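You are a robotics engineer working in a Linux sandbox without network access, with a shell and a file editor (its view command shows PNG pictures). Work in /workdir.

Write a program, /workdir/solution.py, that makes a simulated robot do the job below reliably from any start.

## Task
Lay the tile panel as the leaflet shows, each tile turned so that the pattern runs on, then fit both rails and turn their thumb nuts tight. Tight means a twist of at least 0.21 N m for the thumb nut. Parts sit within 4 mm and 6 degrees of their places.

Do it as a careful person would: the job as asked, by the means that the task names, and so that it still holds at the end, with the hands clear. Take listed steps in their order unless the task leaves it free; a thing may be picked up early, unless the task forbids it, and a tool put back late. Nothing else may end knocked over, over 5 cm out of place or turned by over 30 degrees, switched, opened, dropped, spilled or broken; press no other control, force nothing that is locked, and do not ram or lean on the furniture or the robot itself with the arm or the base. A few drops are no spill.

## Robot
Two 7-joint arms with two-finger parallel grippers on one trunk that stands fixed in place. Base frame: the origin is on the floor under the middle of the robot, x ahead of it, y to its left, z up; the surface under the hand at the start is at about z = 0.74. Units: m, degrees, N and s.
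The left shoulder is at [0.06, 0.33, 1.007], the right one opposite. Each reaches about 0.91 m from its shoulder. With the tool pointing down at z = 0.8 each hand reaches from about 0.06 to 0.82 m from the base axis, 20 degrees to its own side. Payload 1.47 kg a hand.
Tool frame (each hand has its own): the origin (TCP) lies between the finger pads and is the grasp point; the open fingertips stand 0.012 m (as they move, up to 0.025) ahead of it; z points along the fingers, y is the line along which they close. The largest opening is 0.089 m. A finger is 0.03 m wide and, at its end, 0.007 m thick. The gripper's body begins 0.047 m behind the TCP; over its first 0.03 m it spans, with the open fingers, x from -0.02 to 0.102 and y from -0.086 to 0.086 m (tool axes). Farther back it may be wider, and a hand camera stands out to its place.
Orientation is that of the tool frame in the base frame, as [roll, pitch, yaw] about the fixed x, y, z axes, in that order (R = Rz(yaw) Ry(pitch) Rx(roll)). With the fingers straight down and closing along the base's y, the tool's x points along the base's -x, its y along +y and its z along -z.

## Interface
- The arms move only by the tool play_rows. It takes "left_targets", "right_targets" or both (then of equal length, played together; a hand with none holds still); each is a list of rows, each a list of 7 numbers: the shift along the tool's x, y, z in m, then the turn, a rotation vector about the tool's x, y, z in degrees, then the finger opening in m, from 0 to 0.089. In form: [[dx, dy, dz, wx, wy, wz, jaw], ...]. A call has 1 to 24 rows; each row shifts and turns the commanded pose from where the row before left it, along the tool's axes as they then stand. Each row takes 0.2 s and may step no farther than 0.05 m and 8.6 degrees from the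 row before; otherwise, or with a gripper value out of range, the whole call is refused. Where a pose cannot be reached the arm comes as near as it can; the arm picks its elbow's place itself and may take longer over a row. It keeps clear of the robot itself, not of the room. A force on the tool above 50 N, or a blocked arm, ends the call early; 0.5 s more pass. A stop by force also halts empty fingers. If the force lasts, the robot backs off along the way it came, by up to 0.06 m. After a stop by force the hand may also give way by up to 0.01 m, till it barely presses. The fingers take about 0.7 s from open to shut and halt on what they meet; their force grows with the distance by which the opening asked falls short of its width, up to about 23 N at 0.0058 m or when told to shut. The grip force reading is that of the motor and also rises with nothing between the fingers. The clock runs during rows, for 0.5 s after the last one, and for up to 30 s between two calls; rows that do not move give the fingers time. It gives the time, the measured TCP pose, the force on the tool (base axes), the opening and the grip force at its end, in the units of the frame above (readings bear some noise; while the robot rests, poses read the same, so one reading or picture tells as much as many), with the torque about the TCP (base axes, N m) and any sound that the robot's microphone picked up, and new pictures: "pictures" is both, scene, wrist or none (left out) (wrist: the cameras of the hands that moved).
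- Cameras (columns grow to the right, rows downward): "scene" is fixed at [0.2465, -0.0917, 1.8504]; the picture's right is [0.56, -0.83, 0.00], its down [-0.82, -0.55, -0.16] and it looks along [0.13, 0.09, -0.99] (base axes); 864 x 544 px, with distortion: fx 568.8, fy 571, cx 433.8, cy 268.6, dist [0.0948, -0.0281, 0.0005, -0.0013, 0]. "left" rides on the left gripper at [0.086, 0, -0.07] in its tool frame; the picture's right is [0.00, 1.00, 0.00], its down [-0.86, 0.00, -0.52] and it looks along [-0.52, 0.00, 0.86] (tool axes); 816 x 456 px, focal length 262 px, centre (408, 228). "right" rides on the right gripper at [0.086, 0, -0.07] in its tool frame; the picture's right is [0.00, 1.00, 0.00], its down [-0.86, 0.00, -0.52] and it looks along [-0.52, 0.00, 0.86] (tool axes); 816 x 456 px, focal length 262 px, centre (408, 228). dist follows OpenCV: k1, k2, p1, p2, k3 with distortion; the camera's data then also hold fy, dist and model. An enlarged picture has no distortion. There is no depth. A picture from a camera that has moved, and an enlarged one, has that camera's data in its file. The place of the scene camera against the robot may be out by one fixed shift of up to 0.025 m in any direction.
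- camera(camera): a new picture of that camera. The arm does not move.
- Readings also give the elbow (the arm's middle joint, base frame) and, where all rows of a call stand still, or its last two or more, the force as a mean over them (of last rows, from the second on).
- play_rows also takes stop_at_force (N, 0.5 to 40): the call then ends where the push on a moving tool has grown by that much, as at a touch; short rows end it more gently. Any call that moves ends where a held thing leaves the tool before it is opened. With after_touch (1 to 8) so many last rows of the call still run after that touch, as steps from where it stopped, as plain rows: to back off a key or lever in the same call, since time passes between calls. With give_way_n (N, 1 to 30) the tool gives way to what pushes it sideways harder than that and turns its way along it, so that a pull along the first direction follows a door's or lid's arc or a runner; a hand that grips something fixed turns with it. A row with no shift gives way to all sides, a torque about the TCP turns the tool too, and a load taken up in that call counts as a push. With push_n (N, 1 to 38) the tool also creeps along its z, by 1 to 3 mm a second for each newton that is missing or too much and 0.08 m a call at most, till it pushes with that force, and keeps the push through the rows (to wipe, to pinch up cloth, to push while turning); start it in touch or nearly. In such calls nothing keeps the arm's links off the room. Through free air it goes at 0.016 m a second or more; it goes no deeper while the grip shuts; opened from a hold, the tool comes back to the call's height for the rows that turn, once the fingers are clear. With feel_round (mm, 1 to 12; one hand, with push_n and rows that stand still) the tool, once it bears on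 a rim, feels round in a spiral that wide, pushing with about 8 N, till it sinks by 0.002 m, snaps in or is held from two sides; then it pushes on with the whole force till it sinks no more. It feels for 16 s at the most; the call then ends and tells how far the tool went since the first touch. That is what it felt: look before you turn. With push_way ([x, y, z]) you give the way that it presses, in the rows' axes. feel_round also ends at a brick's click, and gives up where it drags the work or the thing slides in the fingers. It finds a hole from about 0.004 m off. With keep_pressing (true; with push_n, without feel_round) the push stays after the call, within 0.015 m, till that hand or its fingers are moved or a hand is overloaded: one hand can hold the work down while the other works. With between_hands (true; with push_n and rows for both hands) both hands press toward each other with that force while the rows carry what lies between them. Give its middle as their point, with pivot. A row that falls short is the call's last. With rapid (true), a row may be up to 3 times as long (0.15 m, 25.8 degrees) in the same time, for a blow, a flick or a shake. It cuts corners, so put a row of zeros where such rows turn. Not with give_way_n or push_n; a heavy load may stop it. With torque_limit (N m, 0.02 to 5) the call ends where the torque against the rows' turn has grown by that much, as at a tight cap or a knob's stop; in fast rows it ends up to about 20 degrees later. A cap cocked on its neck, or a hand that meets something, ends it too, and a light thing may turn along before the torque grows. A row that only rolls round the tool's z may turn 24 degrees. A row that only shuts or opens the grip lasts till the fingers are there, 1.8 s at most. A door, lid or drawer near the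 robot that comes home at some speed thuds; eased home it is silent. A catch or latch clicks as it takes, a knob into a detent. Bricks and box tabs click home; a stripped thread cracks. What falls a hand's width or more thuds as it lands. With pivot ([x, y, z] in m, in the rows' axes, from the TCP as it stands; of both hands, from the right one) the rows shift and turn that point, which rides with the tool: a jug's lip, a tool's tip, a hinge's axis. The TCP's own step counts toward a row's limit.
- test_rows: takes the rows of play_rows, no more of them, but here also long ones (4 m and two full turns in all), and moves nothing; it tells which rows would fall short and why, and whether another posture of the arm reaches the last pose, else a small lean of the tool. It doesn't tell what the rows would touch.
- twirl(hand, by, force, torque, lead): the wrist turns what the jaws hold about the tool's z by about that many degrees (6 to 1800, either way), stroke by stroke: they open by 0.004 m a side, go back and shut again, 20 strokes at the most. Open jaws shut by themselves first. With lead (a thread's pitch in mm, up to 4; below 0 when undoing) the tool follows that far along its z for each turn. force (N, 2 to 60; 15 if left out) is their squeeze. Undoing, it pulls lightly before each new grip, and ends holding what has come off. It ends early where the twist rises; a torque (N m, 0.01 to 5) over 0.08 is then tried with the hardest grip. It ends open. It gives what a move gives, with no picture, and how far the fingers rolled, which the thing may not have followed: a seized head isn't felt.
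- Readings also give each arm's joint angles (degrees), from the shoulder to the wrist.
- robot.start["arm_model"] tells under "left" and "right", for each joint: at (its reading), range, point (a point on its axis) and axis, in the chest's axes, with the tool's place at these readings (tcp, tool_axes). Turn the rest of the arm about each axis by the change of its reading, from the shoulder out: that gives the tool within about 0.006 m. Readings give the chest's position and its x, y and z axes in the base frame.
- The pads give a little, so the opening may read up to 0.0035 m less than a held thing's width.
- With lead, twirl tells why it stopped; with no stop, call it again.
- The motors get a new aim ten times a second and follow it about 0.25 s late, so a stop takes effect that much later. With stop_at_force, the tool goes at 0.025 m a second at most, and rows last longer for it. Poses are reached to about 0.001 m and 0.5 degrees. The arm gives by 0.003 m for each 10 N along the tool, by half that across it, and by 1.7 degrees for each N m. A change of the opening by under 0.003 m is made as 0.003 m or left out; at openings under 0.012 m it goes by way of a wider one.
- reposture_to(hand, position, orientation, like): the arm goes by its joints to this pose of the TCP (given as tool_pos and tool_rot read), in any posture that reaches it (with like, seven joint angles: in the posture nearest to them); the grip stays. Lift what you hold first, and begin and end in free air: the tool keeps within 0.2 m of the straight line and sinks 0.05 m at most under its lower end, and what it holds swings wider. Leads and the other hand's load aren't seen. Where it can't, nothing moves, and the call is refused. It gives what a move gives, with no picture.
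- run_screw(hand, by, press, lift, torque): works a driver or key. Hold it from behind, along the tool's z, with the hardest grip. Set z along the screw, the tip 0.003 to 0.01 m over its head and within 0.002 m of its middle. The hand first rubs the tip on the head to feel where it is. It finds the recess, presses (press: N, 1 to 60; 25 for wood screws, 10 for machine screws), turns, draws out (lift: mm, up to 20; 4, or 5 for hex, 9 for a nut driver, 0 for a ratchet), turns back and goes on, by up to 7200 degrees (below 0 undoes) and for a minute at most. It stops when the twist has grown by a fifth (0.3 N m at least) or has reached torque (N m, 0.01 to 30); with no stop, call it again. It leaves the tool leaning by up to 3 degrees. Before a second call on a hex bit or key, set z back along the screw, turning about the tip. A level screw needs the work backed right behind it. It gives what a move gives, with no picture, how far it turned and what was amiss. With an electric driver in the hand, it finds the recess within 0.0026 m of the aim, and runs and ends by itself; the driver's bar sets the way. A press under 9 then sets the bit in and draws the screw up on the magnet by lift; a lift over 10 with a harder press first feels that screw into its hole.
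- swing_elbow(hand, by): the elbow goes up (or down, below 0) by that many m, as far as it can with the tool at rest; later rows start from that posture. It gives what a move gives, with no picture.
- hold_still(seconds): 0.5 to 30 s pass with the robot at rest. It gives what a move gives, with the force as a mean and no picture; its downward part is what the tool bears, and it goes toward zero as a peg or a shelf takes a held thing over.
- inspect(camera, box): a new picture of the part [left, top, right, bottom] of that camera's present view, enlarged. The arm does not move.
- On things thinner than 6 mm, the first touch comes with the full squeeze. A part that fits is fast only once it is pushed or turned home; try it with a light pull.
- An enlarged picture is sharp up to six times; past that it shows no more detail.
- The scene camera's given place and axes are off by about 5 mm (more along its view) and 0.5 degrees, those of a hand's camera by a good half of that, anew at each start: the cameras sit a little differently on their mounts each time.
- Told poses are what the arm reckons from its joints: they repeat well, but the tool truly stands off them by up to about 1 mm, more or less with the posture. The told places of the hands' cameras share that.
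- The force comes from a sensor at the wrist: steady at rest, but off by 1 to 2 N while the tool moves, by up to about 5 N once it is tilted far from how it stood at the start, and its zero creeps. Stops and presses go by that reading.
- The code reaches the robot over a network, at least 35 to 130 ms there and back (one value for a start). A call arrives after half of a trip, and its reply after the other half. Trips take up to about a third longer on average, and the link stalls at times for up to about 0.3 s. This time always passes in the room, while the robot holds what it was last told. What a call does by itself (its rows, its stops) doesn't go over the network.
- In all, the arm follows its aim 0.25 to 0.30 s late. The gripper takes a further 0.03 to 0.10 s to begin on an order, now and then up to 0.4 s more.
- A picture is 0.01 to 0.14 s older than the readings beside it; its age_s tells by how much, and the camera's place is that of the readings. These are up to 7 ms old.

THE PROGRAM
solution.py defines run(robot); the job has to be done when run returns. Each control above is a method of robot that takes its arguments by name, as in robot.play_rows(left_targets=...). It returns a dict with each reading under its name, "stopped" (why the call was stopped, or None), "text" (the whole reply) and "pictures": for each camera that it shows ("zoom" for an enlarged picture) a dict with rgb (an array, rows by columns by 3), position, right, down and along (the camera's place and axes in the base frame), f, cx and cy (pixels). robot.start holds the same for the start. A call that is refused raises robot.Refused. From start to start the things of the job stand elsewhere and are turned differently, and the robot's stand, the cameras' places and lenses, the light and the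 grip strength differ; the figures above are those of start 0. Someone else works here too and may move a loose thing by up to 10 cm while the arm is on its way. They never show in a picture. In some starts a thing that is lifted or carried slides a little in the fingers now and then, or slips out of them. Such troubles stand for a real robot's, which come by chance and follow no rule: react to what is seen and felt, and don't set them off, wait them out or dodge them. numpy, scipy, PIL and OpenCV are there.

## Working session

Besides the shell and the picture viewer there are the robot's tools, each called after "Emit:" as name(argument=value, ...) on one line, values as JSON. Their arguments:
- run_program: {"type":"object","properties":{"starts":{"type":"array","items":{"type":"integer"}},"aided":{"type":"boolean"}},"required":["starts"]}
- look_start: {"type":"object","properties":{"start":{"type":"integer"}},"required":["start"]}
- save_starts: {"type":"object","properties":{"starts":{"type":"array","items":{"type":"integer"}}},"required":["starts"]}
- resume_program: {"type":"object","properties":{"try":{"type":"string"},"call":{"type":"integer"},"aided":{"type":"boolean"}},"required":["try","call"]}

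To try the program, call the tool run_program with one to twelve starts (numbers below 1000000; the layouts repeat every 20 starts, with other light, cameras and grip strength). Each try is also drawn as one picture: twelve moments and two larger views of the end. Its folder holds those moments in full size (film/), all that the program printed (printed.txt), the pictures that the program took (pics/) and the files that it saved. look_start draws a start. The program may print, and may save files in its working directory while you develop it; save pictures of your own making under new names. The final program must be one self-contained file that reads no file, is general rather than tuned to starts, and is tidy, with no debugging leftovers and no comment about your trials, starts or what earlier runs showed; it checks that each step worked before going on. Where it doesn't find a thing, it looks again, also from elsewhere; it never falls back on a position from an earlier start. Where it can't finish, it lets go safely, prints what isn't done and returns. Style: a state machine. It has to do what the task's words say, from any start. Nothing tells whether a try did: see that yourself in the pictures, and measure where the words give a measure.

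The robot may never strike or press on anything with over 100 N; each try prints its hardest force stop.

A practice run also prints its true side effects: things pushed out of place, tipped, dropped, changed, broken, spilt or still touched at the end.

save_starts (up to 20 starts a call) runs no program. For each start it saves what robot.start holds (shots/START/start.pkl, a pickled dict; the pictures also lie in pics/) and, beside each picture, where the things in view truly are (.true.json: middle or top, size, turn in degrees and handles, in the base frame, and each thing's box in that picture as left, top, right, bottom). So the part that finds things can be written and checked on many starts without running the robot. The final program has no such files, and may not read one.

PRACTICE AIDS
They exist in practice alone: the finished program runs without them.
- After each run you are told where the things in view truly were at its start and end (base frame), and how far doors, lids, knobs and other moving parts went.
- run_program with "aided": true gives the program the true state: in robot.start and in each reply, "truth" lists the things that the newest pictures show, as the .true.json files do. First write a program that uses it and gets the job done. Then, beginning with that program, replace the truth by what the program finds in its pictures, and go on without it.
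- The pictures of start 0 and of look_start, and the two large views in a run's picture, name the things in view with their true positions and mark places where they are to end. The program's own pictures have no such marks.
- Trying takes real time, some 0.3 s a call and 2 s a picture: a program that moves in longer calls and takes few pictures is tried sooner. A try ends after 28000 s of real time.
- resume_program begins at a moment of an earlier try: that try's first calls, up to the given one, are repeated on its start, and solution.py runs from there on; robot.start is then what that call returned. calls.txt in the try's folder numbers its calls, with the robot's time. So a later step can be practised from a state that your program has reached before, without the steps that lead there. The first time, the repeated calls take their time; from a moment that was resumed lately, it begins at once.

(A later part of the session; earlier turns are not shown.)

```bash
cd /workdir && cat src/p1_geom.py src/p2_fit.py src/p3_tile.py
```

```text
"""Lays the tile panel row by row, fits both rails and turns both thumb nuts tight.

Lengths are in metres and angles in degrees unless a name says otherwise.  A pose is a
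4 x 4 matrix.  The panel's frame has its origin on the plate, in the middle of the tile
field, x toward the far fixed rail and y toward the left one.  Every loose part has its
origin in the middle of its top face, with z out of that face.
"""
import copy
import itertools
from dataclasses import dataclass

import cv2
import numpy as np
from scipy.spatial.transform import Rotation

MM = 0.001
TABLE_Z = 0.74
BOARD_H, PLATE_H = 12 * MM, 12 * MM
BOARD_HALF = (0.165, 0.42)
FIELD = 101.5 * MM                    # half the width of the tile field
BAR_W, BAR_H = 22 * MM, 10 * MM       # the fixed rails and the corner block
PLATE = FIELD + BAR_W
POST_LINE, PIN_AT = 112.7 * MM, 85 * MM
STUD_H, PIN_H = 22 * MM, 13 * MM
TILE, TILE_H = 50 * MM, 16 * MM
RAIL_L, RAIL_W, RAIL_H, RAIL_BORE = 202 * MM, 21 * MM, 10 * MM, 3.5 * MM
NUT_R, NUT_DISC, NUT_H, NUT_BOSS, NUT_BORE = 14 * MM, 11 * MM, 19 * MM, 8 * MM, 3.2 * MM
NUT_FLATS = 27 * MM
NUT_LEAD = 1 * MM
NUT_AIM, NUT_TIGHT = 0.3, 0.21        # N m: what a nut is turned to, and what counts as tight
LEAFLET_HALF = (0.21, 0.21)           # half its width, and its height; it leans by 45 degrees
JAW_OPEN = 0.089
FINGER = 13.3 * MM                    # a finger's thickness behind its thin end
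COLOURS = ("red", "blue", "orange")


# ---------------------------------------------------------------- geometry

def rotv(v):
    return cv2.Rodrigues(np.asarray(v, float).reshape(3, 1))[0]


def logr(R):
    return Rotation.from_matrix(R).as_rotvec()


def rz(deg):
    return rotv([0, 0, np.radians(deg)])


def ry(deg):
    return rotv([0, np.radians(deg), 0])


def pose(p=(0, 0, 0), R=None):
    T = np.eye(4)
    T[:3, 3] = p
    if R is not None:
        T[:3, :3] = R
    return T


def inv(T):
    return pose(-T[:3, :3].T @ T[:3, 3], T[:3, :3].T)


def apply(T, P):
    return np.asarray(P, float) @ T[:3, :3].T + T[:3, 3]


def shifted(T, d):
    return pose(T[:3, 3] + d, T[:3, :3])


def nudged(T, x):
    """T moved by x[:3] and turned by x[3:6] (radians), both along its own axes."""
    return T @ pose(x[:3], rotv(x[3:6]))


def yaw_of(T):
    return np.degrees(np.arctan2(T[1, 0] - T[0, 1], T[0, 0] + T[1, 1]))


def tilt_of(T):
    return np.degrees(np.arccos(np.clip(T[2, 2], -1, 1)))


def turn_between(A, B):
    return np.degrees(np.linalg.norm(logr(A[:3, :3].T @ B[:3, :3])))


def apart(A, B):
    return np.linalg.norm(A[:2, 3] - B[:2, 3])


def unit(v):
    return v / np.maximum(np.linalg.norm(v, axis=-1, keepdims=True), 1e-12)


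def wrap(deg, period=360):
    return (deg + period / 2) % period - period / 2


def ramp(x, zero, one):
    return np.clip((x - zero) / (one - zero), 0, 1)


def grid(*axes):
    return np.stack(np.meshgrid(*axes, indexing="ij"), -1).reshape(-1, len(axes))


UP = np.array([0.0, 0.0, 1.0])
FLIP = np.diag([1.0, -1.0, -1.0])     # a tool that points down, its camera toward +x


def hand_axes(heading, lean=0.0):
    """A downward tool with its camera toward heading; lean raises the camera's side."""
    return rz(heading) @ ry(-lean) @ FLIP


# ---------------------------------------------------------------- pictures and edge fitting

CAMERA_MOUNT = pose([0.086, 0, -0.07], ry(-31.14) @ rz(90))
LEVEL = dict(lift=0.05 * MM, lean=0.05)     # a fit that keeps a pose's height and tilt


class Picture:
    """A hand camera's picture with the pose of the tool that took it."""

    def __init__(self, shot, tool, mount, jaw, gain=1.0):
        self.f, self.centre = shot["f"], np.array([shot["cx"], shot["cy"]])
        rgb = np.asarray(shot["rgb"])
        self.rgb = cv2.GaussianBlur(rgb.astype(np.float32), (0, 0), 0.7) * gain
        self.size = np.array(rgb.shape[1::-1])
        self.tool, self.mount, self.jaw, self.gain = tool, mount, jaw, gain
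        self.blurs = {}

    def recoloured(self, rgb):
        view = copy.copy(self)
        view.rgb, view.blurs = np.float32(rgb), {}
        return view

    def blanked(self, mask, things):
        """A mask without what the things cover; each is given by its corners."""
        mask = np.uint8(mask)
        for corners in things:
            if self.shows(np.vstack([corners, corners.mean(0)])).any():
                uv = np.clip(self.project(corners), -5000, 5000)
                cv2.fillConvexPoly(mask, cv2.convexHull(np.int32(uv)), 0)
        return mask

    def blurred(self, sigma):
        if sigma not in self.blurs:
            self.blurs[sigma] = cv2.GaussianBlur(self.rgb, (0, 0), sigma)
        return self.blurs[sigma]

    @property
    def camera(self):
        return self.tool @ self.mount

    def project(self, P, camera=None):
        C = apply(inv(self.camera if camera is None else camera), P)
        return self.f * C[..., :2] / np.maximum(C[..., 2:], 1e-3) + self.centre - 0.5

    def on_plane(self, uv, z):
        ray = np.append((np.asarray(uv) + 0.5 - self.centre) / self.f, 1)
        ray, eye = self.camera[:3, :3] @ ray, self.camera[:3, 3]
        return eye + ray * (z - eye[2]) / ray[2]

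    def shows(self, P, margin=3):
        """Which points lie in the picture and are not behind a finger."""
        uv = self.project(P)
        inside = np.all((uv > margin) & (uv < self.size - 1 - margin), -1)
        eye = self.mount[:3, 3]
        ray = apply(inv(self.tool), P) - eye
        for x in (0.016, 0.0, -0.016):
            share = (x - eye[0]) / np.minimum(ray[..., 0], -1e-9)
            hit = eye + ray * share[..., None]
            back = tip_reach(self.jaw) + 1.5 * MM - hit[..., 2]
            out = np.abs(hit[..., 1]) - self.jaw / 2
            wide = np.where(back < 0.018, 0.009, 0.016 + 0.6 * np.maximum(back - 0.035, 0))
            inner = np.where(back < 0.045, -1.5 * MM, -0.03)
            inside &= ~((share < 1) & (back > 0) & (out > inner) & (out < wide))
        return inside

    def sample(self, uv, image=None):
        image = self.rgb if image is None else image
        flat = np.float32(uv).reshape(-1, uv.shape[-2], 2)
        out = cv2.remap(image, flat, None, cv2.INTER_LINEAR, borderMode=cv2.BORDER_REPLICATE)
        return out.reshape(uv.shape[:-1] + image.shape[2:])

    def scale_at(self, p):
        """Pixels for one metre at the point p."""
        return self.f / np.linalg.norm(self.camera[:3, 3] - p)


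def tip_reach(jaw):
    """How far the fingertips stand ahead of the TCP at an opening."""
    return np.interp(jaw, [0, 0.015, 0.027, 0.05, 0.06, 0.07, 0.08, 0.089],
                     [0.0249, 0.0255, 0.0253, 0.0231, 0.0213, 0.0189, 0.0158, 0.0124])


def edge(a, b, tone, step):
    """Rows of (point, direction, tone) along a to b; the tone is stronger on the left."""
    a, b = (np.append(p, 0.0)[:3] for p in (a, b))
    n = max(1, int(np.linalg.norm(b - a) / step))
    t = (np.arange(n) + 1) / (n + 1)
    return np.hstack([a + t[:, None] * (b - a), np.tile(np.r_[unit(b - a), tone], (n, 1))])


def chain(points, tone, step):
    return np.vstack([edge(a, b, tone, step) for a, b in zip(points, points[1:])])


def arc(centre, radius, tone, n, first=0, last=360):
    """Like edge, anticlockwise round a centre; the tone is stronger inside."""
    a = np.radians(first + (last - first) * (np.arange(n) + 0.5) / n)
    out = np.c_[np.cos(a), np.sin(a), 0 * a]
    return np.hstack([np.append(centre, 0.0)[:3] + radius * out, np.cross(UP, out),
                      np.tile(tone, (n, 1))])


def find_edges(pic, T, edges, reach):
    """Searches across each model edge for its step in the picture.

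    Returns the model points, the picture's normals, the pixels found and their weights.
    """
    P = apply(T, edges[:, :3])
    scale = pic.scale_at(T[:3, 3])
    keep = pic.shows(P)
    edges, P = edges[keep], P[keep]
    edges[edges[:, 6:9].sum(1) < 0, 3:9] *= -1
    if len(P) == 0:
        return np.zeros((0, 3)), np.zeros((0, 2)), np.zeros((0, 2)), np.zeros(0)
    uv = pic.project(P)
    along = unit(pic.project(P + 1e-4 * edges[:, 3:6] @ T[:3, :3].T) - uv)
    left = np.c_[along[:, 1], -along[:, 0]]
    span = max(reach * scale, 2.0)
    step = max(0.5, span / 24)
    s = np.arange(-np.ceil(span / step) - 3, np.ceil(span / step) + 4) * step
    line = uv[:, None] + s[None, :, None] * left[:, None]
    side = max(1.0, 0.4 * MM * scale) * along[:, None]
    colours = sum(pic.sample(line + k * side) for k in (-1, 0, 1)) / 3
    tone = np.einsum("nsc,nc->ns", colours, edges[:, 6:9])
    rise = tone[:, 4:] + tone[:, 3:-1] - tone[:, 1:-3] - tone[:, :-4]
    s = s[2:-2]
    k = 1 + np.argmax((rise * (1 - 0.4 * (s / s[-1]) ** 2))[:, 1:-1], 1)
    lo, peak, hi = (rise[np.arange(len(k)), k + j] for j in (-1, 0, 1))
    fine = np.clip(0.5 * (lo - hi) / np.minimum(lo - 2 * peak + hi, -1e-6), -1, 1)
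    weight = np.clip(peak / max(0.6 * np.percentile(peak, 75), 6.0), 0, 1) ** 2
    return edges[:, :3], left, uv + (s[k] + fine * step)[:, None] * left, weight


def least_squares(residuals, x, slack, weight, width):
    """Robust Gauss-Newton; slack is how far each unknown is expected to stray from zero."""
    for _ in range(3):
        r = residuals(x)
        J = np.stack([(residuals(x + 1e-6 * e) - r) / 1e-6 for e in np.eye(len(x))], 1)
        w = weight / (1 + (r / width) ** 2) ** 2 / width ** 2
        H = J.T @ (J * w[:, None]) + np.diag(1 / slack ** 2)
        x = x - np.linalg.solve(H, J.T @ (w * r) + x / slack ** 2)
    return x


def fit_pose(pics, model, T, reaches, shift=0.01, lift=0.01, lean=20.0, turn=20.0, mount=None):
    """Moves the pose T until the edges of model(eye) lie on the steps in the pictures.

    The bright side of every edge may bloom by one common width, which is fitted as well.
    With mount (slack in metres and degrees), the camera's seat on the hand is fitted too.
    Returns the pose, the share of the model's edges that agree, and the camera's seat.
    """
    slack = [shift, shift, lift, *np.radians([*np.broadcast_to(lean, 2), turn]), 0.3]
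    if mount:
        slack += [mount[0]] * 3 + [np.radians(mount[1])] * 3
    x = np.zeros(len(slack))
    seat = pics[0].mount.copy()

    def seat_at(x):
        return nudged(seat, x[7:]) if mount else seat

    def residuals(x):
        at, mounted = nudged(T, x), seat_at(x)
        return np.concatenate([
            np.sum(n * (pic.project(apply(at, P), pic.tool @ (mounted if mount else pic.mount))
                        - uv), 1) + x[6] for pic, (P, n, uv, _) in zip(pics, found)])

    for reach in reaches:
        at = nudged(T, x)
        if mount:
            for pic in pics:
                pic.mount = seat_at(x)
        found = [find_edges(pic, at, model(apply(inv(at), pic.camera[:3, 3])), reach)
                 for pic in pics]
        weight = np.concatenate([f[3] for f in found])
        if len(weight) < 12:
            return T, 0.0, seat
        scale = np.concatenate([np.full(len(f[3]), pic.scale_at(at[:3, 3]))
                                for pic, f in zip(pics, found)])
        x = least_squares(residuals, x, np.array(slack), weight,
                          np.maximum(0.45 * reach * scale, 0.7))
    near = np.abs(residuals(x)) < np.maximum(0.45 * reaches[-1] * scale, 0.7)
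    return nudged(T, x), float(np.mean(near & (weight > 0.1))), seat_at(x)


class Look:
    """Points on a thing and their colours; a shaded look ignores soft shadows across it."""

    def __init__(self, points, colours, blur, shaded=False):
        self.points, self.blur = points, blur
        x, y = points[:, :2].T / np.abs(points).max()
        trends = [np.tile(channel, len(x)) for channel in np.eye(3)]
        if shaded:
            trends += [np.repeat(t, 3) for t in (x, y, x * x, x * y, y * y)]
        self.trends = np.linalg.qr(np.array(trends).T)[0]
        self.wanted = self.pattern(np.reshape(colours, (1, -1)))[0]

    def pattern(self, colours):
        tones = np.log(colours + 20.0)
        return unit(tones - tones @ self.trends @ self.trends.T)

    def match(self, pic, poses):
        """The correlation with the picture, for each of a stack of poses."""
        sigma = max(0.5, self.blur * pic.scale_at(poses[:, :3, 3].mean(0)))
        image, out = pic.blurred(round(2 * sigma) / 2), []
        for part in np.array_split(poses, 1 + len(poses) // 2000):
            P = self.points @ part[:, :3, :3].transpose(0, 2, 1) + part[:, None, :3, 3]
            seen = pic.sample(pic.project(P), image)
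            out.append(self.pattern(seen.reshape(len(part), -1)) @ self.wanted)
        return np.concatenate(out)


def variants(T, shifts, turns):
    """T under every one of the shifts and rotation vectors (degrees), along its own axes."""
    out = np.tile(np.eye(4), (len(shifts), len(turns), 1, 1))
    out[:, :, :3, 3] = np.asarray(shifts)[:, None]
    out[:, :, :3, :3] = Rotation.from_rotvec(turns, degrees=True).as_matrix()
    return T @ out.reshape(-1, 4, 4)


def climb(pic, look, T, shift, turn, free=(1, 1, 0, 0, 0, 1)):
    """Pattern search along the free axes for the pose near T that matches a look best."""
    steps = np.diag(free)[np.flatnonzero(free)] * np.repeat([shift, np.radians(turn)], 3)
    steps = np.vstack([np.zeros(6), steps, -steps])
    for size in (1, 0.5):
        for _ in range(12):
            tries = np.array([nudged(T, size * step) for step in steps])
            scores = look.match(pic, tries)
            T = tries[np.argmax(scores)]
            if np.argmax(scores) == 0:
                break
    return T, scores.max()


def search(pic, look, mask, z, step, turns, least, most=24):
    """Yields poses on the plane z, on the mask's pixels, that resemble a look: best first."""
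    points = grid(*[np.arange(-0.4, 0.4, step)] * 2, [0]) + [*pic.camera[:2, 3], z]
    points = points[pic.shows(points)]
    if len(points):
        points = points[pic.sample(pic.project(points)[:, None], np.uint8(mask))[:, 0] > 0]
    if len(points) == 0:
        return
    tries = variants(pose(), points[::1 + len(points) * len(turns) // 90000], turns)
    scores = look.match(pic, tries)
    for _ in range(most):
        if scores.max() < least:
            return
        T = tries[np.argmax(scores)]
        scores[np.linalg.norm(tries[:, :3, 3] - T[:3, 3], axis=1) < 0.02] = 0
        yield T


def support(frame, p):
    """The height of the plate, the board or the table, whichever lies under the point p."""
    local = np.abs(apply(inv(frame), p)[:2])
    return frame[2, 3] - PLATE_H * (local.max() > PLATE) - BOARD_H * np.any(local > BOARD_HALF)


def resting(pic, T, frame, height):
    """T moved along the line of sight till a part of that height lies flat on its support."""
    for z in frame[2, 3] - np.array([0, PLATE_H, PLATE_H + BOARD_H]):
        p = pic.on_plane(pic.project(T[:3, 3]), z + height)
        if abs(support(frame, p) - z) < MM:
            return pose(p, rz(yaw_of(T)))
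    return None


# ---------------------------------------------------------------- tiles
# A tile's +x side (blue) or +x+y corner (red, orange) belongs toward the panel's rim.

STRIPE = (11.35 * MM, 19.1 * MM)
DOT_AT, DOT_R = -8.65 * MM, 9.65 * MM
WEDGES = ((1.95 * MM, 24.95 * MM), (-14.2 * MM, 9.9 * MM))     # apex x, half of the base
SUN_R, HALO_R, VALLEY_R, RAY_R = 18.8 * MM, 23.9 * MM, 34.2 * MM, 51.2 * MM
PAINT = {"red": (185, 72, 58), "blue": (92, 168, 208), "orange": (228, 142, 52),
         "white": (240, 230, 208), "dark": (80, 78, 76), "wood": (240, 196, 122),
         "plate": (168, 153, 128), "board": (132, 96, 72)}


def star():
    a = np.radians(np.arange(0, 91, 15))
    r = np.where(np.arange(7) % 2, RAY_R, VALLEY_R)
    return np.c_[r * np.cos(a), r * np.sin(a)] - TILE / 2


def tile_edges(colour):
    def tone(inner, outer):
        return unit(np.subtract(PAINT[inner], PAINT[outer]).astype(float))

    h, step = TILE / 2, 2.2 * MM
    white, paint = tone("white", colour), tone(colour, "white")
    if colour == "red":
        parts = [chain([(s, -h), (s, s), (-h, s)], t, step)
                 for s, t in zip(STRIPE, (paint, white))]
        parts.append(arc((DOT_AT, DOT_AT), DOT_R, white, 32))
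    elif colour == "blue":
        parts = [edge((s, -h), (s, h), t, step) for s, t in zip(STRIPE, (paint, white))]
        parts += [chain([(-h, -base), (apex, 0), (-h, base)], t, step)
                  for (apex, base), t in zip(WEDGES, (white, tone("dark", "white")))]
    else:
        parts = [chain(star(), paint, step), arc((-h, -h), HALO_R, white, 16, 4, 86),
                 arc((-h, -h), SUN_R, tone("dark", "white"), 14, 4, 86)]
    edges = np.vstack(parts)
    return edges[np.abs(edges[:, :2]).max(1) < h - 1.5 * MM]


def tile_face(colour, x, y):
    """The colours at points of a tile's top face."""
    face = np.tile(np.float32(PAINT[colour]), (len(x), 1))
    if colour == "red":
        rim = np.maximum(x, y)
        face[(rim > STRIPE[0]) & (rim < STRIPE[1])] = PAINT["white"]
        face[np.hypot(x - DOT_AT, y - DOT_AT) < DOT_R] = PAINT["white"]
    elif colour == "blue":
        face[(x > STRIPE[0]) & (x < STRIPE[1])] = PAINT["white"]
        for (apex, base), paint in zip(WEDGES, ("white", "dark")):
            face[np.abs(y) < (apex - x) * base / (apex + TILE / 2)] = PAINT[paint]
    else:
        r = np.hypot(x + TILE / 2, y + TILE / 2)
        a = np.degrees(np.arctan2(y + TILE / 2, x + TILE / 2))
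        rim = 1 / np.interp(a, np.arange(0, 91, 15), 1 / np.hypot(*(star() + TILE / 2).T))
        face[(r > rim) | (r < HALO_R)] = PAINT["white"]
        face[r < SUN_R] = PAINT["dark"]
    return face


def tile_outline(colour):
    """The stretches of a tile's border at which its main paint meets whatever lies beyond."""
    h, paint = TILE / 2, "white" if colour == "orange" else colour
    edges = chain([(h, -h), (h, h), (-h, h), (-h, -h), (h, -h)],
                  unit(np.subtract(PAINT[paint], PAINT["plate" if colour == "red" else "dark"])),
                  2.2 * MM)
    inside = tile_face(colour, *(0.94 * edges[:, :2]).T)
    return edges[np.all(inside == PAINT[paint], 1)]


def tile_look(colour, n):
    """An n x n grid of points on a tile's top face and the colours round them."""
    x, y = grid(*[(np.arange(8 * n) + 0.5 - 4 * n) * (TILE - 3 * MM) / (8 * n)] * 2).T
    points, colours = (values.reshape(n, 8, n, 8, 3).mean((1, 3)).reshape(-1, 3)
                       for values in (np.c_[x, y, 0 * x], tile_face(colour, x, y)))
    return Look(points, colours, 0.3 * TILE / n, shaded=True)


TILE_EDGES = {c: tile_edges(c) for c in COLOURS}
TILE_OUTLINED = {c: np.vstack([TILE_EDGES[c], tile_outline(c)]) for c in COLOURS}
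TILE_LOOKS = {c: tile_look(c, 14) for c in COLOURS}
TILE_GLANCES = {c: tile_look(c, 8) for c in COLOURS}
LEANING = np.degrees([logr(rz(bearing) @ ry(38) @ rz(turn))
                      for bearing, turn in grid(np.arange(0, 360, 45), np.arange(0, 360, 18))])


def fit_tile(pic, colour, T, level=False):
    """Refines a tile's pose, which keeps its height and tilt if level; None if it isn't there."""
    look = TILE_LOOKS[colour]
    T, match = climb(pic, look, T, 2 * MM, 6, (1, 1, 0, 0, 0, 1) if level else (1,) * 6)
    if match < 0.5:
        return None
    T, agree, _ = fit_pose([pic], lambda eye: TILE_EDGES[colour], T,
                           np.array([2.5, 1.5, 1, 0.7]) * MM,
                           **(LEVEL if level else dict(lift=0.02)))
    return T if agree > (0.88 if level else 0.75) and look.match(pic, T[None])[0] > 0.65 else None


def settle_tilt(pic, frame, colour, T):
    """A small face looks much the same tilted to either side of the line of sight.

    Of the two poses, this gives the one that suits the tile's outline and its support better.
    """
    sight = unit(T[:3, 3] - pic.camera[:3, 3])
    mirrored = pose(T[:3, 3], (np.eye(3) - 2 * np.outer(sight, sight)) @ T[:3, :3] * [1, 1, -1])
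    results = []
    for U in (T, mirrored):
        U, agree, _ = fit_pose([pic], lambda eye: TILE_OUTLINED[colour], U,
                               np.array([2.5, 2, 1.5, 1, 0.7]) * MM, lift=0.02)
        sunk = max(support(frame, p) - p[2] for p in corners_of(colour, U))
        results.append((agree - 10 * max(0, sunk - 3 * MM), U))
    return max(results, key=lambda result: result[0])[1]


def paint_masks(pic, window):
    """Where each paint may be; in strong light orange pales to the hue of wood, beside white."""
    r, g, b = np.moveaxis(pic.rgb + 4, -1, 0)
    white = cv2.dilate(np.uint8((b > 0.82 * g) & (g > 190)), np.ones((window // 2,) * 2, np.uint8))
    return {"red": (r > (1.65 - 0.25 * ramp(r, 200, 245)) * g) & (b > 0.6 * g) & (r > 40),
            "blue": (b > (1.2 - 0.1 * ramp(b, 200, 245)) * r) & (g > 1.1 * r) & (b > 40),
            "orange": ((r > 1.4 * g) & (b < 0.62 * g) & (r > 50))
            | ((r > 200) & (b < 0.74 * g) & (white > 0))}


def find_tiles(pic, frame, colours, guesses, others):
    """The tiles of those colours whose top face the picture shows, as (colour, pose).

    Flat tiles are sought first, then the guesses are tried.  Paint that is left over, outside
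    the corners of the other things, is searched for tiles that lean steeply.
    """
    found, z = [], frame[2, 3] - PLATE_H + TILE_H
    window = int(0.04 * pic.f / (pic.camera[2, 3] - z))

    def hunt(colour, mask, turns, most):
        mask = cv2.blur(np.float32(mask), (window, window)) > 0.16
        for T in search(pic, TILE_GLANCES[colour], mask, z, 4 * MM, turns, 0.45, most):
            add(colour, T)

    def add(colour, T):
        if any(np.linalg.norm(pic.project(T[:3, 3]) - pic.project(U[:3, 3])) < 0.5 * window
               and c == colour for c, U in found):
            return
        T = fit_tile(pic, colour, T)
        if T is None:
            return
        level = lying_flat(colour, T)
        if level is None:
            T = settle_tilt(pic, frame, colour, T)
            level = lying_flat(colour, T)
        T = T if level is None else level
        if abs(T[2, 3] - z) < 0.06 and tilt_of(T) < 70 and not any(
                np.all(np.abs(apply(inv(U), T[:3, 3])) < (TILE / 2, TILE / 2, 0.012))
                for _, U in found):
            found.append((colour, T))

    def lying_flat(colour, T):
        level = resting(pic, T, frame, TILE_H) if tilt_of(T) < 12 else None
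        return None if level is None else fit_tile(pic, colour, level, level=True)

    masks = {colour: mask for colour, mask in paint_masks(pic, window).items()
             if colour in colours}
    for colour, mask in masks.items():
        hunt(colour, mask, grid([0], [0], np.arange(0, 360, 15)), 24)
    for guess in guesses:
        add(*guess)
    for colour, mask in masks.items():
        hunt(colour, pic.blanked(mask, others + [corners_of(*tile) for tile in found]), LEANING, 4)
    return found
```

```bash
cd /workdir && cat src/p4_frame.py src/p5_parts.py src/p6_arm.py
```

```text
# ---------------------------------------------------------------- the frame

WOOD_TONE, PLATE_TONE = unit(np.array([1, 0.7, 0.1])), unit(np.array([0.4, 0.6, 0.6]))


def frame_look():
    points = grid(*[np.array([-138, -112.5, -88, -55, -20, 20, 55, 88, 112.5, 138]) * MM] * 2, [0])
    far, near = points[:, :2].max(1), points[:, :2].min(1)
    colours = np.tile(np.float32(PAINT["plate"]), (len(points), 1))
    wood = (far > FIELD) | (far < -FIELD)
    colours[wood], points[wood, 2] = PAINT["wood"], BAR_H
    board = np.maximum(far, -near) > PLATE
    colours[board], points[board, 2] = PAINT["board"], 0
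    keep = ~board | (np.abs(points[:, :2]).min(1) < 0.07)
    return Look(points[keep], colours[keep], 4 * MM)


def frame_edges():
    """The outer edges of the fixed bars, their inner edges and the plate's two open edges."""
    o, f, h, step = PLATE - 0.1 * MM, FIELD + 0.15 * MM, BAR_H, 4 * MM
    return (np.vstack([edge((o, -0.07, h), (o, 0.07, h), WOOD_TONE, step),
                       edge((0.07, o, h), (-0.07, o, h), WOOD_TONE, step)]),
            np.vstack([edge((f, 0.09, h), (f, -0.09, h), WOOD_TONE, 2 * step),
                       edge((-0.09, f, h), (0.09, f, h), WOOD_TONE, 2 * step)]),
            np.vstack([edge((-o, 0.07, 0), (-o, -0.07, 0), PLATE_TONE, step),
                       edge((-0.07, -o, 0), (0.07, -o, 0), PLATE_TONE, step)]))


BAR_EDGES, FIELD_EDGES, PLATE_EDGES = frame_edges()
FRAME_EDGES = np.vstack([BAR_EDGES, FIELD_EDGES, PLATE_EDGES])
FRAME_LOOK = frame_look()


def find_frame(pic):
    z = TABLE_Z + BOARD_H + PLATE_H
    tries = variants(pose(), grid(np.arange(0.3, 0.7, 0.01), np.arange(-0.3, 0.3, 0.01), [z]),
                     grid([0], [0], np.arange(-40, 41, 8)))
    T = tries[np.argmax(FRAME_LOOK.match(pic, tries))]
    T, match = climb(pic, FRAME_LOOK, T, 4 * MM, 3)
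    T, agree, _ = fit_pose([pic], lambda eye: FRAME_EDGES, T, np.array([8, 5, 3, 2, 1.5]) * MM,
                           lean=1.0)
    return pose(T[:3, 3], rz(yaw_of(T))) if match > 0.7 and agree > 0.6 else None


def white_balance(pic, frame):
    """Gains for red, green and blue that give the bare plate its usual hue."""
    points = apply(frame, grid(*[np.linspace(-0.08, 0.08, 9)] * 2, [0]))
    seen = np.median(pic.sample(pic.project(points[pic.shows(points)])), 0)
    return np.float32(np.array([1.12, 1, 0.86]) * seen[1] / seen)


# ---------------------------------------------------------------- rails and the leaflet

def rail_edges():
    x, y, step = RAIL_L / 2, RAIL_W / 2, 3 * MM
    return np.vstack([chain([(x, -y), (x, y), (-x, y), (-x, -y), (x, -y)], WOOD_TONE, step)]
                     + [arc((k * PIN_AT, 0), RAIL_BORE, -WOOD_TONE, 20) for k in (-1, 0, 1)])


def rail_look(along, holes, blur):
    """A rail's face and what lies round it, sampled at those places along it."""
    wood = grid(along, [-6.5 * MM, 6.5 * MM], [0])
    beside = np.vstack([grid(along, [-0.018, 0.018], [0]), grid(holes, [-MM, MM], [0]),
                        grid([-0.106, 0.106], [-6 * MM, 0, 6 * MM], [0])])
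    colours = [PAINT["wood"]] * len(wood) + [PAINT["board"]] * len(beside)
    return Look(np.vstack([wood, beside]), colours, blur)


RAIL_EDGES = rail_edges()
RAIL_GLANCE = rail_look(np.linspace(-0.095, 0.095, 14), [], 2.5 * MM)
RAIL_LOOK = rail_look([-0.096, -0.07, 0.07, 0.096], [-PIN_AT, 0, PIN_AT], MM)


def wood_view(pic):
    """A picture in which top faces of pale wood stand out, whatever they lie on."""
    r, g, b = np.moveaxis(pic.rgb + 4, -1, 0)
    wood = (ramp(b / g, 0.52, 0.6) * ramp(b / g - 0.08 * ramp(g, 190, 240), 0.78, 0.73)
            * ramp(r / g, 0.98, 1.03) * ramp(r / g, 1.38, 1.31) * ramp(g, 45, 70))
    window = 1 + int(0.012 * pic.f / (pic.camera[2, 3] - TABLE_Z))
    brightest = cv2.dilate(g * wood, np.ones((window, window), np.uint8))
    wood *= np.minimum(g / (brightest + 1), 1) ** 2
    return pic.recoloured(PAINT["board"]
                          + wood[..., None] * np.subtract(PAINT["wood"], PAINT["board"]))


def rail_outline(eye):
    """The rail's edges if the long side toward eye is as bright as the top face."""
    edges = RAIL_EDGES.copy()
    edges[(np.abs(edges[:, 1]) > 0.499 * RAIL_W) & (edges[:, 1] * (eye[1] - edges[:, 1]) > 0),
          2] = -RAIL_H
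    return edges


def fit_rail(views, T, reaches=(6, 4, 2.5, 1.5, 1), model=lambda eye: RAIL_EDGES, **slack):
    """A rail's pose from the first of the views that shows its outline and holes, or None."""
    for view in views:
        U, agree, _ = fit_pose([view], model, T, np.array(reaches) * MM, **slack)
        holes = apply(U, grid([-PIN_AT, 0, PIN_AT], [0], [0]))
        holes = holes[view.shows(holes)][:, None]
        if agree < 0.65 or len(holes) < 2:
            continue
        inner, outer = (
            view.sample(view.project(holes + arc((0, 0), r, UP, 12)[:, :3] @ U[:3, :3].T))
            [..., :2].mean((1, 2)) for r in (RAIL_BORE - MM, RAIL_BORE + 2.5 * MM))
        if np.all(inner < 0.88 * outer):
            return U
    return None


def fit_lying_rail(views, T, frame, lean):
    """Like fit_rail; a rail that lies partly on the frame may also be rolled to one side."""
    U = fit_rail(views, T, lean=lean)
    on_frame = np.abs(apply(inv(frame), T[:3, 3])[:2]).max() < PLATE + 0.04
    for roll in (0, 0.35, -0.35) if on_frame else ():
        if U is None:
            rolled = T @ pose(-RAIL_H / 2 * UP, rotv([roll, 0, 0])) @ pose(RAIL_H / 2 * UP)
            U = fit_rail(views, rolled, model=rail_outline, lean=(12.0, 8.0))
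    return U


def find_rails(pic, frame, guesses, fitted, fixed):
    """The loose rails that a picture shows; fixed are the corners of wood that is none.

    On the dark board a rail is told by its brightness, on top of the tiles by its hue.
    """
    wood, found, z = wood_view(pic), [], frame[2, 3] - PLATE_H + RAIL_H
    green, window = pic.blurred(1.5)[..., 1], int(0.03 * pic.f / (pic.camera[2, 3] - z))
    bright = pic.blanked(green > 1.3 * cv2.erode(green, np.ones((window, window), np.uint8)), fixed)
    wooden = pic.blanked(wood.blurred(1.5)[..., 1] > 140, fixed)
    tries = [(wood, T) for T in guesses]
    for view, mask, lift in ((pic, bright, 0), (wood, wooden, 0), (wood, wooden, PLATE_H + TILE_H)):
        tries += [(view, T) for T in search(view, RAIL_GLANCE, mask, z + lift, 6 * MM,
                                            grid([0], [0], np.arange(0, 180, 5)), 0.5, 16)]

    def known(T):
        return any(abs(wrap(yaw_of(T) - yaw_of(U), 180)) < 15 and np.all(np.abs(
            apply(inv(U), pic.on_plane(pic.project(T[:3, 3]), U[2, 3])))[:2] < (0.15, 0.015))
            for U in fitted + found)

    for view, T in tries:
        if known(T):
            continue
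        T = climb(view, RAIL_GLANCE, T, 4 * MM, 2, (1, 1, 1, 0, 0, 1))[0]
        slid = variants(T, grid(np.arange(-20, 21, 2), [-2, 0, 2], [0]) * MM,
                        grid([0], [0], [-2, 0, 2]))
        T = slid[np.argmax(RAIL_LOOK.match(view, slid))]
        T = fit_lying_rail([pic, wood], T, frame, (0.5, 8.0))
        if T is None or known(T) or not support(frame, T[:3, 3]) - 5 * MM < T[2, 3] < z + 0.05:
            continue
        level = resting(pic, T, frame, RAIL_H)
        if level is not None and tilt_of(T) < 3.5 and abs(level[2, 3] - T[2, 3]) < 6 * MM:
            level = fit_rail([pic, wood], level, (1.5, 1), **LEVEL)
            T = T if level is None else level
        found.append(T)
    return found


def leaflet_look():
    """Points on the leaning card, from the middle of its foot, and points just outside it."""
    w, h = LEAFLET_HALF
    card = np.vstack([grid([0.012], np.linspace(-w + 0.012, w - 0.012, 14)),
                      grid(np.linspace(0.02, h, 8), [-w + 0.008, w - 0.008])])
    beside = np.vstack([grid([-0.012], np.linspace(-w, w, 14)),
                        grid(np.linspace(0.02, h, 8), [-w - 0.016, w + 0.016])])
    points = np.vstack([card, beside])
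    colours = [PAINT["white"]] * len(card) + [PAINT["dark"]] * len(beside)
    return Look(np.c_[points, np.maximum(points[:, 0], 0)], colours, 6 * MM)


LEAFLET_LOOK = leaflet_look()


def find_leaflet(pic, frame):
    foot = frame[:3, 3] - (BOARD_H + PLATE_H) * UP
    tries = variants(pose(foot), grid(np.arange(0.15, 0.45, 0.012), np.arange(-0.36, 0.36, 0.012),
                                      [0]), grid([0], [0], np.arange(-48, 49, 4)))
    T = tries[np.argmax(LEAFLET_LOOK.match(pic, tries))]
    T, match = climb(pic, LEAFLET_LOOK, T, 6 * MM, 2)
    return T if match > 0.6 else None


# ---------------------------------------------------------------- thumb nuts

NUT_MIDDLE = np.array([0, 0, -0.4 * NUT_H])
NUT_BODIES = ((NUT_R - 0.2 * MM, 0.0, -NUT_DISC), (NUT_BOSS, -NUT_DISC, -NUT_H))
NUT_RIMS = [np.vstack([arc((0, 0, z), radius, UP, 16)[:, :3] for z in ends])
            for radius, *ends in NUT_BODIES]
NUT_FACE = np.vstack([arc((0, 0), NUT_R - 0.2 * MM, (0.3, 1, 0), 48),
                      arc((0, 0), NUT_BORE, (0, -1, 0), 24)])
BRASS_LIT, BRASS_ANY = 1.47, 1.75     # red over green; orange paint and shaded brass lie between


def brass_view(pic, reddest):
    """A picture whose channels are likeness to brass and brightness."""
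    r, g, b = np.moveaxis(pic.rgb + 3, -1, 0)
    glare = (ramp(g, 190, 240) + 0.7 * ramp(g, 248, 256)) * ramp(r / g, 1.22, 1.12)
    clipped = ramp((pic.rgb / pic.gain)[..., 0], 243, 252)
    brass = (ramp(b / g - 0.2 * glare, 0.68, 0.48) * ramp(r / g, 0.85, 0.97)
             * ramp(r / g + 0.13 * clipped, reddest, reddest - 0.1))
    return pic.recoloured(np.dstack([100 * brass, 40 * np.log(g), 0 * g]))


def nut_edges(eye):
    """The nut's outline as seen from eye, and the mouth of its bore."""
    parts, bearing = [], np.degrees(np.arctan2(eye[1], eye[0]))
    for (radius, top, bottom), other in zip(NUT_BODIES, NUT_BODIES[::-1]):
        half = np.degrees(np.arccos(min(1, radius / max(np.hypot(*eye[:2]), 1e-6))))
        own = []
        for z, out in ((top, 1), (bottom, -1)):
            faces = (eye[2] - z) * out > 0
            first, last = (half, 360 - half) if faces else (-half, half)
            rim = arc((0, 0, z), radius, (1, 0, 0), int((last - first) * radius / 0.09) + 1,
                      bearing + first, bearing + last)
            rim[:, 3:6] *= np.sign(eye[2] - z)
            own.append(rim)
        for side in (-1, 1) if half > 0 else ():
            x, y = radius * rz(bearing + side * half)[:2, 0]
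            own.append(edge(*[(x, y, bottom), (x, y, top)][::side], (1, 0, 0), 1.5 * MM))
        own = np.vstack(own)
        sight = own[:, None, :3] + (np.arange(-30, 31)[:, None] * MM
                                    * unit(own[:, None, :3] - eye))
        parts.append(own[~np.any((np.hypot(sight[..., 0], sight[..., 1]) < other[0] + 0.5 * MM)
                                 & (sight[..., 2] < other[1]) & (sight[..., 2] > other[2]), 1)])
    for z, out in ((0, 1), (-NUT_H, -1)):
        if unit(eye - z * UP)[2] * out > 0.3:
            parts.append(arc((0, 0, z), NUT_BORE, (0, -out, 0), 20))
    return np.vstack(parts)


def nut_candidates(pic, z, others):
    """Places on the plane z of brass patches of a nut's size; others are known things' corners."""
    mask = pic.blanked(brass_view(pic, BRASS_LIT).rgb[..., 0] > 55, others)
    for step in (cv2.MORPH_OPEN, cv2.MORPH_CLOSE):
        mask = cv2.morphologyEx(mask, step, np.ones((4, 4), np.uint8))
    for outline in outlines(mask):
        middle, sides, _ = cv2.minAreaRect(outline)
        p = pic.on_plane(middle, z)
        corners = np.float32([pic.on_plane(uv, z)[:2] for uv in cv2.convexHull(outline)[:, 0]])
        whole = outline.min() > 1 and np.all(outline.max((0, 1)) < pic.size - 2)
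        if (whole and 2.5e-4 < cv2.contourArea(corners) < 1.4e-3 and min(sides) > 0.5 * max(sides)
                and np.linalg.norm(p[:2] - pic.camera[:2, 3]) < 0.45):
            yield p


def outlines(mask):
    return cv2.findContours(mask, cv2.RETR_EXTERNAL, cv2.CHAIN_APPROX_NONE)[0]


def nut_patch(view, near):
    """The brass patch nearest to a point, as a mask at a quarter of the picture's size.

    Shaded sides of wood have the hue of brass, so narrow strips are cut off first.
    """
    small = cv2.resize(view.rgb[..., 0], None, fx=0.25, fy=0.25, interpolation=cv2.INTER_AREA)
    radius, mask = NUT_R * view.scale_at(near) / 4, np.uint8(small > 50)
    disc = cv2.getStructuringElement(cv2.MORPH_ELLIPSE, [1 + 2 * round(0.42 * radius)] * 2)
    mask = cv2.morphologyEx(cv2.drawContours(mask, outlines(mask), -1, 1, -1), cv2.MORPH_OPEN, disc)
    patches = [c for c in outlines(mask) if 0.35 < cv2.contourArea(c) / (np.pi * radius ** 2) < 1.8]
    if not patches:
        return None
    best = min(patches, key=lambda c: np.linalg.norm(4 * c.mean((0, 1)) - view.project(near)))
    return cv2.drawContours(np.zeros_like(mask), [best], 0, 1, -1)


def nut_overlap(views, masks, T):
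    """How well a nut at T covers the brass patches, from 0 to 1."""
    shares = []
    for view, mask in zip(views, masks):
        drawn = np.zeros_like(mask)
        for rims in NUT_RIMS:
            uv = np.int32(16 * (view.project(apply(T, rims)) - 1.5) / 4)
            cv2.fillConvexPoly(drawn, cv2.convexHull(uv), 1, shift=4)
        shares.append(cv2.countNonZero(drawn & mask) / max(1, cv2.countNonZero(drawn | mask)))
    return np.mean(shares)


def fit_nut_face(views, T, reaches, **slack):
    """Refines a nut's pose by the rim and the bore of its top face alone; None if it fails."""
    T, agree, _ = fit_pose(views, lambda eye: NUT_FACE, T, np.array(reaches) * MM, turn=0.01,
                           **slack)
    facing = all(unit(view.camera[:3, 3] - T[:3, 3]) @ T[:3, 2] > 0.4 for view in views)
    return T if agree > 0.8 and facing else None


def fit_nut(pic, T, reaches, **slack):
    """Refines a nut's pose; None if it isn't there."""
    for reddest in (BRASS_ANY, BRASS_LIT):
        view = brass_view(pic, reddest)
        U, agree, _ = fit_pose([view], nut_edges, T, np.array(reaches) * MM, turn=0.01, **slack)
        if agree > 0.55:
            return U
    return fit_nut_face([view], T, reaches, **slack)


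def patch_middle(views, masks):
    """The point nearest to the lines of sight through the middles of the masks."""
    across, sums = np.zeros((3, 3)), np.zeros(3)
    for view, mask in zip(views, masks):
        eye = view.camera[:3, 3]
        ray = unit(view.on_plane(4 * np.argwhere(mask).mean(0)[::-1] + 1.5, 0) - eye)
        across += np.eye(3) - np.outer(ray, ray)
        sums += eye - ray * (ray @ eye)
    return np.linalg.solve(across, sums)


def find_nut(pics, near):
    """The pose of the nut near a point, however it lies, from views of different sides."""
    for reddest in (BRASS_ANY, BRASS_LIT):
        views = [brass_view(pic, reddest) for pic in pics]
        masks = [nut_patch(view, near) for view in views]
        if any(mask is None for mask in masks):
            continue
        middle, results = patch_middle(views, masks), []
        for tilt in (0, 30, 55, 90, 125, 180):
            tries = [pose(middle, rz(bearing) @ ry(tilt)) @ pose(-NUT_MIDDLE)
                     for bearing in np.arange(0, 360 if tilt % 180 else 1, 15)]
            T = max(tries, key=lambda T: nut_overlap(views, masks, T))
            T, agree, _ = fit_pose(views, nut_edges, T, np.array([3, 2, 1.5, 1.4]) * MM, lean=15.0,
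                                   turn=0.01)
            results.append((agree + 2 * nut_overlap(views, masks, T), agree, T))
        score, agree, T = max(results, key=lambda result: result[0])
        if agree > 0.6 and agree + score > 2.85:
            return T
        for lift in (0, 4 * MM) if reddest == BRASS_LIT else ():
            T = fit_nut_face(views, pose(middle + lift * UP), (4, 3, 2, 1.5, 1), lean=15.0)
            if T is not None:
                return T
    return None


# ---------------------------------------------------------------- the arms

WIDE_BOX = [130, 0, 686, 310]         # the part of a hand camera's view that is free of fingers
TRAVEL_Z = TABLE_Z + 0.16
WRIST = 0.3                           # from the TCP back to the wrist
TOUCH = 4.0                           # N


class Setback(Exception):
    """A step did not work out; the job lets go safely, looks again and goes on."""


def path(A, B, spin=None, step=0.04):
    """Poses on the straight way from A to B; spin is the turn about the vertical to take."""
    spin = 0.0 if spin is None else spin
    rest = logr(A[:3, :3].T @ rz(-spin) @ B[:3, :3])
    shift = B[:3, 3] - A[:3, 3]
    n = int(np.ceil(max(np.linalg.norm(shift) / step, 1e-6,
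                        (abs(spin) + np.degrees(np.linalg.norm(rest))) / 8)))
    return [pose(A[:3, 3] + t * shift, rz(t * spin) @ A[:3, :3] @ rotv(t * rest))
            for t in np.arange(1, n + 1) / n]


def backed(T, distance):
    """A tool pose drawn back along its fingers."""
    return shifted(T, -distance * T[:3, 2])


def raised(T, z):
    return shifted(T, max(0.0, z - T[2, 3]) * UP)


def view_pose(target, heading, lean, distance, above=15.0):
    """The tool pose that shows target so many degrees above the middle of the picture."""
    R = hand_axes(heading, lean)
    sight = R @ ry(above) @ CAMERA_MOUNT[:3, 2]
    return pose(np.asarray(target) - distance * sight - R @ CAMERA_MOUNT[:3, 3], R)


class Arm:
    """One arm with its gripper and its camera."""

    def __init__(self, robot, side):
        self.robot, self.side, self.sign = robot, side, 1 if side == "left" else -1
        model = robot.start["arm_model"][side]
        chest = pose(robot.start["chest position"], np.array(robot.start["chest axes"]).T)
        self.zero, self.limits = np.radians(model["at"]), np.radians(model["range"])
        self.points = apply(chest, model["point"])
        self.axes = np.array(model["axis"]) @ chest[:3, :3].T
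        self.home = chest @ pose(model["tcp"], np.array(model["tool_axes"]).T)
        self.mount, self.gain, self.frame = CAMERA_MOUNT, 1.0, None
        self.jaw, self.parked = JAW_OPEN, False
        self.read(robot.start)
        self.aim = self.tool

    def read(self, reply):
        turn = Rotation.from_euler("xyz", reply[self.side + "_tool_rot"], degrees=True)
        self.tool = pose(reply[self.side + "_tool_pos"], turn.as_matrix())
        self.joints = np.radians(reply[self.side + "_joint angles"])
        self.force = np.array(reply[self.side + "_wrist_force"])
        self.twist = np.dot(reply[self.side + "_torque"], self.tool[:3, 2])
        self.width = reply[self.side + "_grip_width"]
        self.stopped = reply.get("stopped")

    def forward(self, q):
        """The tool's pose and the Jacobian at the joint angles q (radians)."""
        T, axes, points = np.eye(4), [], []
        for axis, point, angle in zip(self.axes, self.points, q - self.zero):
            axes.append(T[:3, :3] @ axis)
            points.append(apply(T, point))
            R = rotv(axis * angle)
            T = T @ pose(point - R @ point, R)
        T = T @ self.home
        return T, np.vstack([np.cross(axes, T[:3, 3] - np.array(points)).T, np.array(axes).T])

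    def posture(self, T):
        """Joint angles, elbow up, that reach T clear of the other shoulder; or else None."""
        if apart(backed(T, WRIST), pose(self.points[0] * [1, -1, 1])) < 0.165:
            return None
        out = T[:3, 3] - self.points[0]
        q = np.array([np.arctan2(out[1], out[0]) * self.axes[0][2], 0.2, 0, 1.5, 0, 1.3, 0])
        at, J = self.forward(q)
        x = at[:3, :3].T @ T[:3, 0]
        q[6] = np.arctan2(x[1], x[0]) * np.sign(J[3:, 6] @ at[:3, 2])
        for _ in range(40):
            at, J = self.forward(q)
            error = np.r_[T[:3, 3] - at[:3, 3], 0.3 * logr(T[:3, :3] @ at[:3, :3].T), -0.02 * q[2]]
            J = np.vstack([J[:3], 0.3 * J[3:], 0.02 * np.eye(7)[2]])
            step = np.linalg.solve(J.T @ J + 1e-4 * np.eye(7), J.T @ error)
            q += step * min(1, 0.4 / max(1e-9, np.abs(step).max()))
            q[6] = wrap(q[6], 2 * np.pi)
            q[:6] = np.clip(q[:6], self.limits[:6, 0] + 0.06, self.limits[:6, 1] - 0.06)
            if np.abs(step).max() < 2e-3:
                break
        inside = self.limits[6, 0] + 0.15 < q[6] < self.limits[6, 1] - 0.15
        return q if inside and q[3] > 0.4 and np.linalg.norm(error[:6]) < MM else None

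    def reaches(self, *poses):
        return all(self.posture(T) is not None for T in poses)

    def spin_to(self, T):
        """The turn about the vertical that leads to T without passing the wrist's end stop."""
        q = self.posture(T)
        if q is None:
            raise Setback(f"the {self.side} arm can't reach that pose")
        by_joints = np.degrees(self.forward(self.joints)[1][5] @ (q - self.joints))
        return by_joints + wrap(yaw_of(T @ inv(self.aim)) - by_joints)

    def rows(self, poses):
        steps = [inv(A) @ B for A, B in zip([self.aim] + poses, poses)]
        return {self.side + "_targets": [
            [*map(float, D[:3, 3]), *map(float, np.degrees(logr(D[:3, :3]))), self.jaw]
            for D in steps]}

    def could_play(self, poses):
        """Asks the robot whether the arm, as it now stands, would follow the poses."""
        some = [poses[i] for i in np.unique(np.linspace(0, len(poses) - 1, 24).astype(int))]
        return "fall short" not in self.robot.test_rows(**self.rows(some))["text"]

    def play(self, poses, **options):
        """Plays the poses as rows; tells whether they ran to their end."""
        self.parked = False
        for first in range(0, len(poses), 24):
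            part = [self.aim] + poses[first:first + 24]
            self.read(self.robot.play_rows(**self.rows(part[1:]), **options))
            self.aim = part[-1]
            if self.stopped or "push_n" in options:
                self.aim = pose(self.tool[:3, 3], part[0][:3, :3])
                if turn_between(self.aim, self.tool) > 1.5:
                    self.aim = self.tool
            if self.stopped:
                return False
        return True

    def arrived(self):
        off, turned = self.tool[:3, 3] - self.aim[:3, 3], turn_between(self.tool, self.aim)
        if np.linalg.norm(off) > 1.2 * MM or turned > 0.6:
            self.aim = self.tool
        if self.stopped or np.linalg.norm(off) > 6 * MM or turned > 4:
            raise Setback(f"the {self.side} arm did not arrive: {self.stopped or 'it fell short'}")

    def move(self, *targets, jaw=None, spin=None, step=0.04):
        """Goes through free air by way of the targets, and comes to rest."""
        self.jaw = self.jaw if jaw is None else float(jaw)
        poses = [self.aim]
        for T in targets:
            poses += path(poses[-1], T, spin, step) + [T]
        self.play(poses[1:])
        self.arrived()

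    def rise(self, z, step=0.04):
        """Lifts the tool to z; an arm that is folded too far for that also goes outward."""
        away = unit((self.tool[:3, 3] - self.points[0]) * [1, 1, 0])
        for out in (0, 0.04, 0.04):
            if self.tool[2, 3] < z - 8 * MM:
                T = shifted(raised(self.aim, z), out * away)
                self.play(path(self.aim, T, step=step) + [T])
                self.aim = self.tool

    def feel(self, T, force=TOUCH, step=4 * MM):
        """Goes slowly toward T; tells whether something stopped the hand on the way."""
        return not self.play(path(self.aim, T, step=step), stop_at_force=force)

    def grip(self, jaw):
        self.jaw = float(jaw)
        self.play([self.aim, self.aim])

    def twirl(self, turns):
        """Turns a nut on, or off if turns is negative, till it is tight or has come off."""
        way = float(np.sign(turns))
        options = dict(lead=way * NUT_LEAD / MM, **(dict(torque=NUT_AIM) if way > 0 else {}))
        for _ in range(6):
            reply = self.robot.twirl(hand=self.side, by=360 * way * min(way * turns, 3), **options)
            self.read(reply)
            turns -= way * abs(reply["fingers rolled"]) / 360
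            if self.stopped or way * turns < 0.25:
                break
        self.aim, self.jaw = self.tool, 0 if self.width < NUT_FLATS + 3 * MM else self.width

    def holds(self, width):
        return self.jaw == 0 and width - 5 * MM < self.width < width + 3 * MM

    def travel(self, T, jaw=None):
        """Goes to T by way of a height that clears everything on the table."""
        high = raised(T, TRAVEL_Z)
        q = self.posture(high)
        if q is None:
            raise Setback(f"the {self.side} arm can't reach that pose")
        self.rise(TRAVEL_Z)
        self.read(self.robot.reposture_to(
            hand=self.side, position=high[:3, 3].tolist(), like=np.degrees(q).tolist(),
            orientation=Rotation.from_matrix(T[:3, :3]).as_euler("xyz", degrees=True).tolist()))
        self.aim = high
        self.move(T, jaw=jaw)

    def park(self):
        if not self.parked:
            self.travel(pose([0.3, 0.55 * self.sign, TABLE_Z + 0.3], hand_axes(0)), JAW_OPEN)
            self.parked = True

    def picture(self, box=None):
        if box is None:
            shot = self.robot.camera(camera=self.side)["pictures"][self.side]
        else:
            shot = self.robot.inspect(camera=self.side, box=box)["pictures"]["zoom"]
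        return Picture(shot, self.tool, self.mount, self.width, self.gain)

    def close_up(self, points, margin):
        """An enlarged picture of the points, with a margin (metres) round them."""
        view = self.robot.start["pictures"][self.side]
        size = np.array(np.shape(view["rgb"])[1::-1])
        seen = apply(inv(self.tool @ self.mount), np.atleast_2d(points))
        uv = view["f"] * seen[:, :2] / seen[:, 2:] + [view["cx"], view["cy"]]
        spare = view["f"] * margin / seen[:, 2:]
        low, high = (uv - spare).min(0), (uv + spare).max(0)
        half = size * np.clip(((high - low) / size).max(), 1 / 6, 1) / 2
        middle = np.clip((low + high) / 2, half, size - half)
        return self.picture([int(v) for v in np.r_[middle - half, middle + half]])
```

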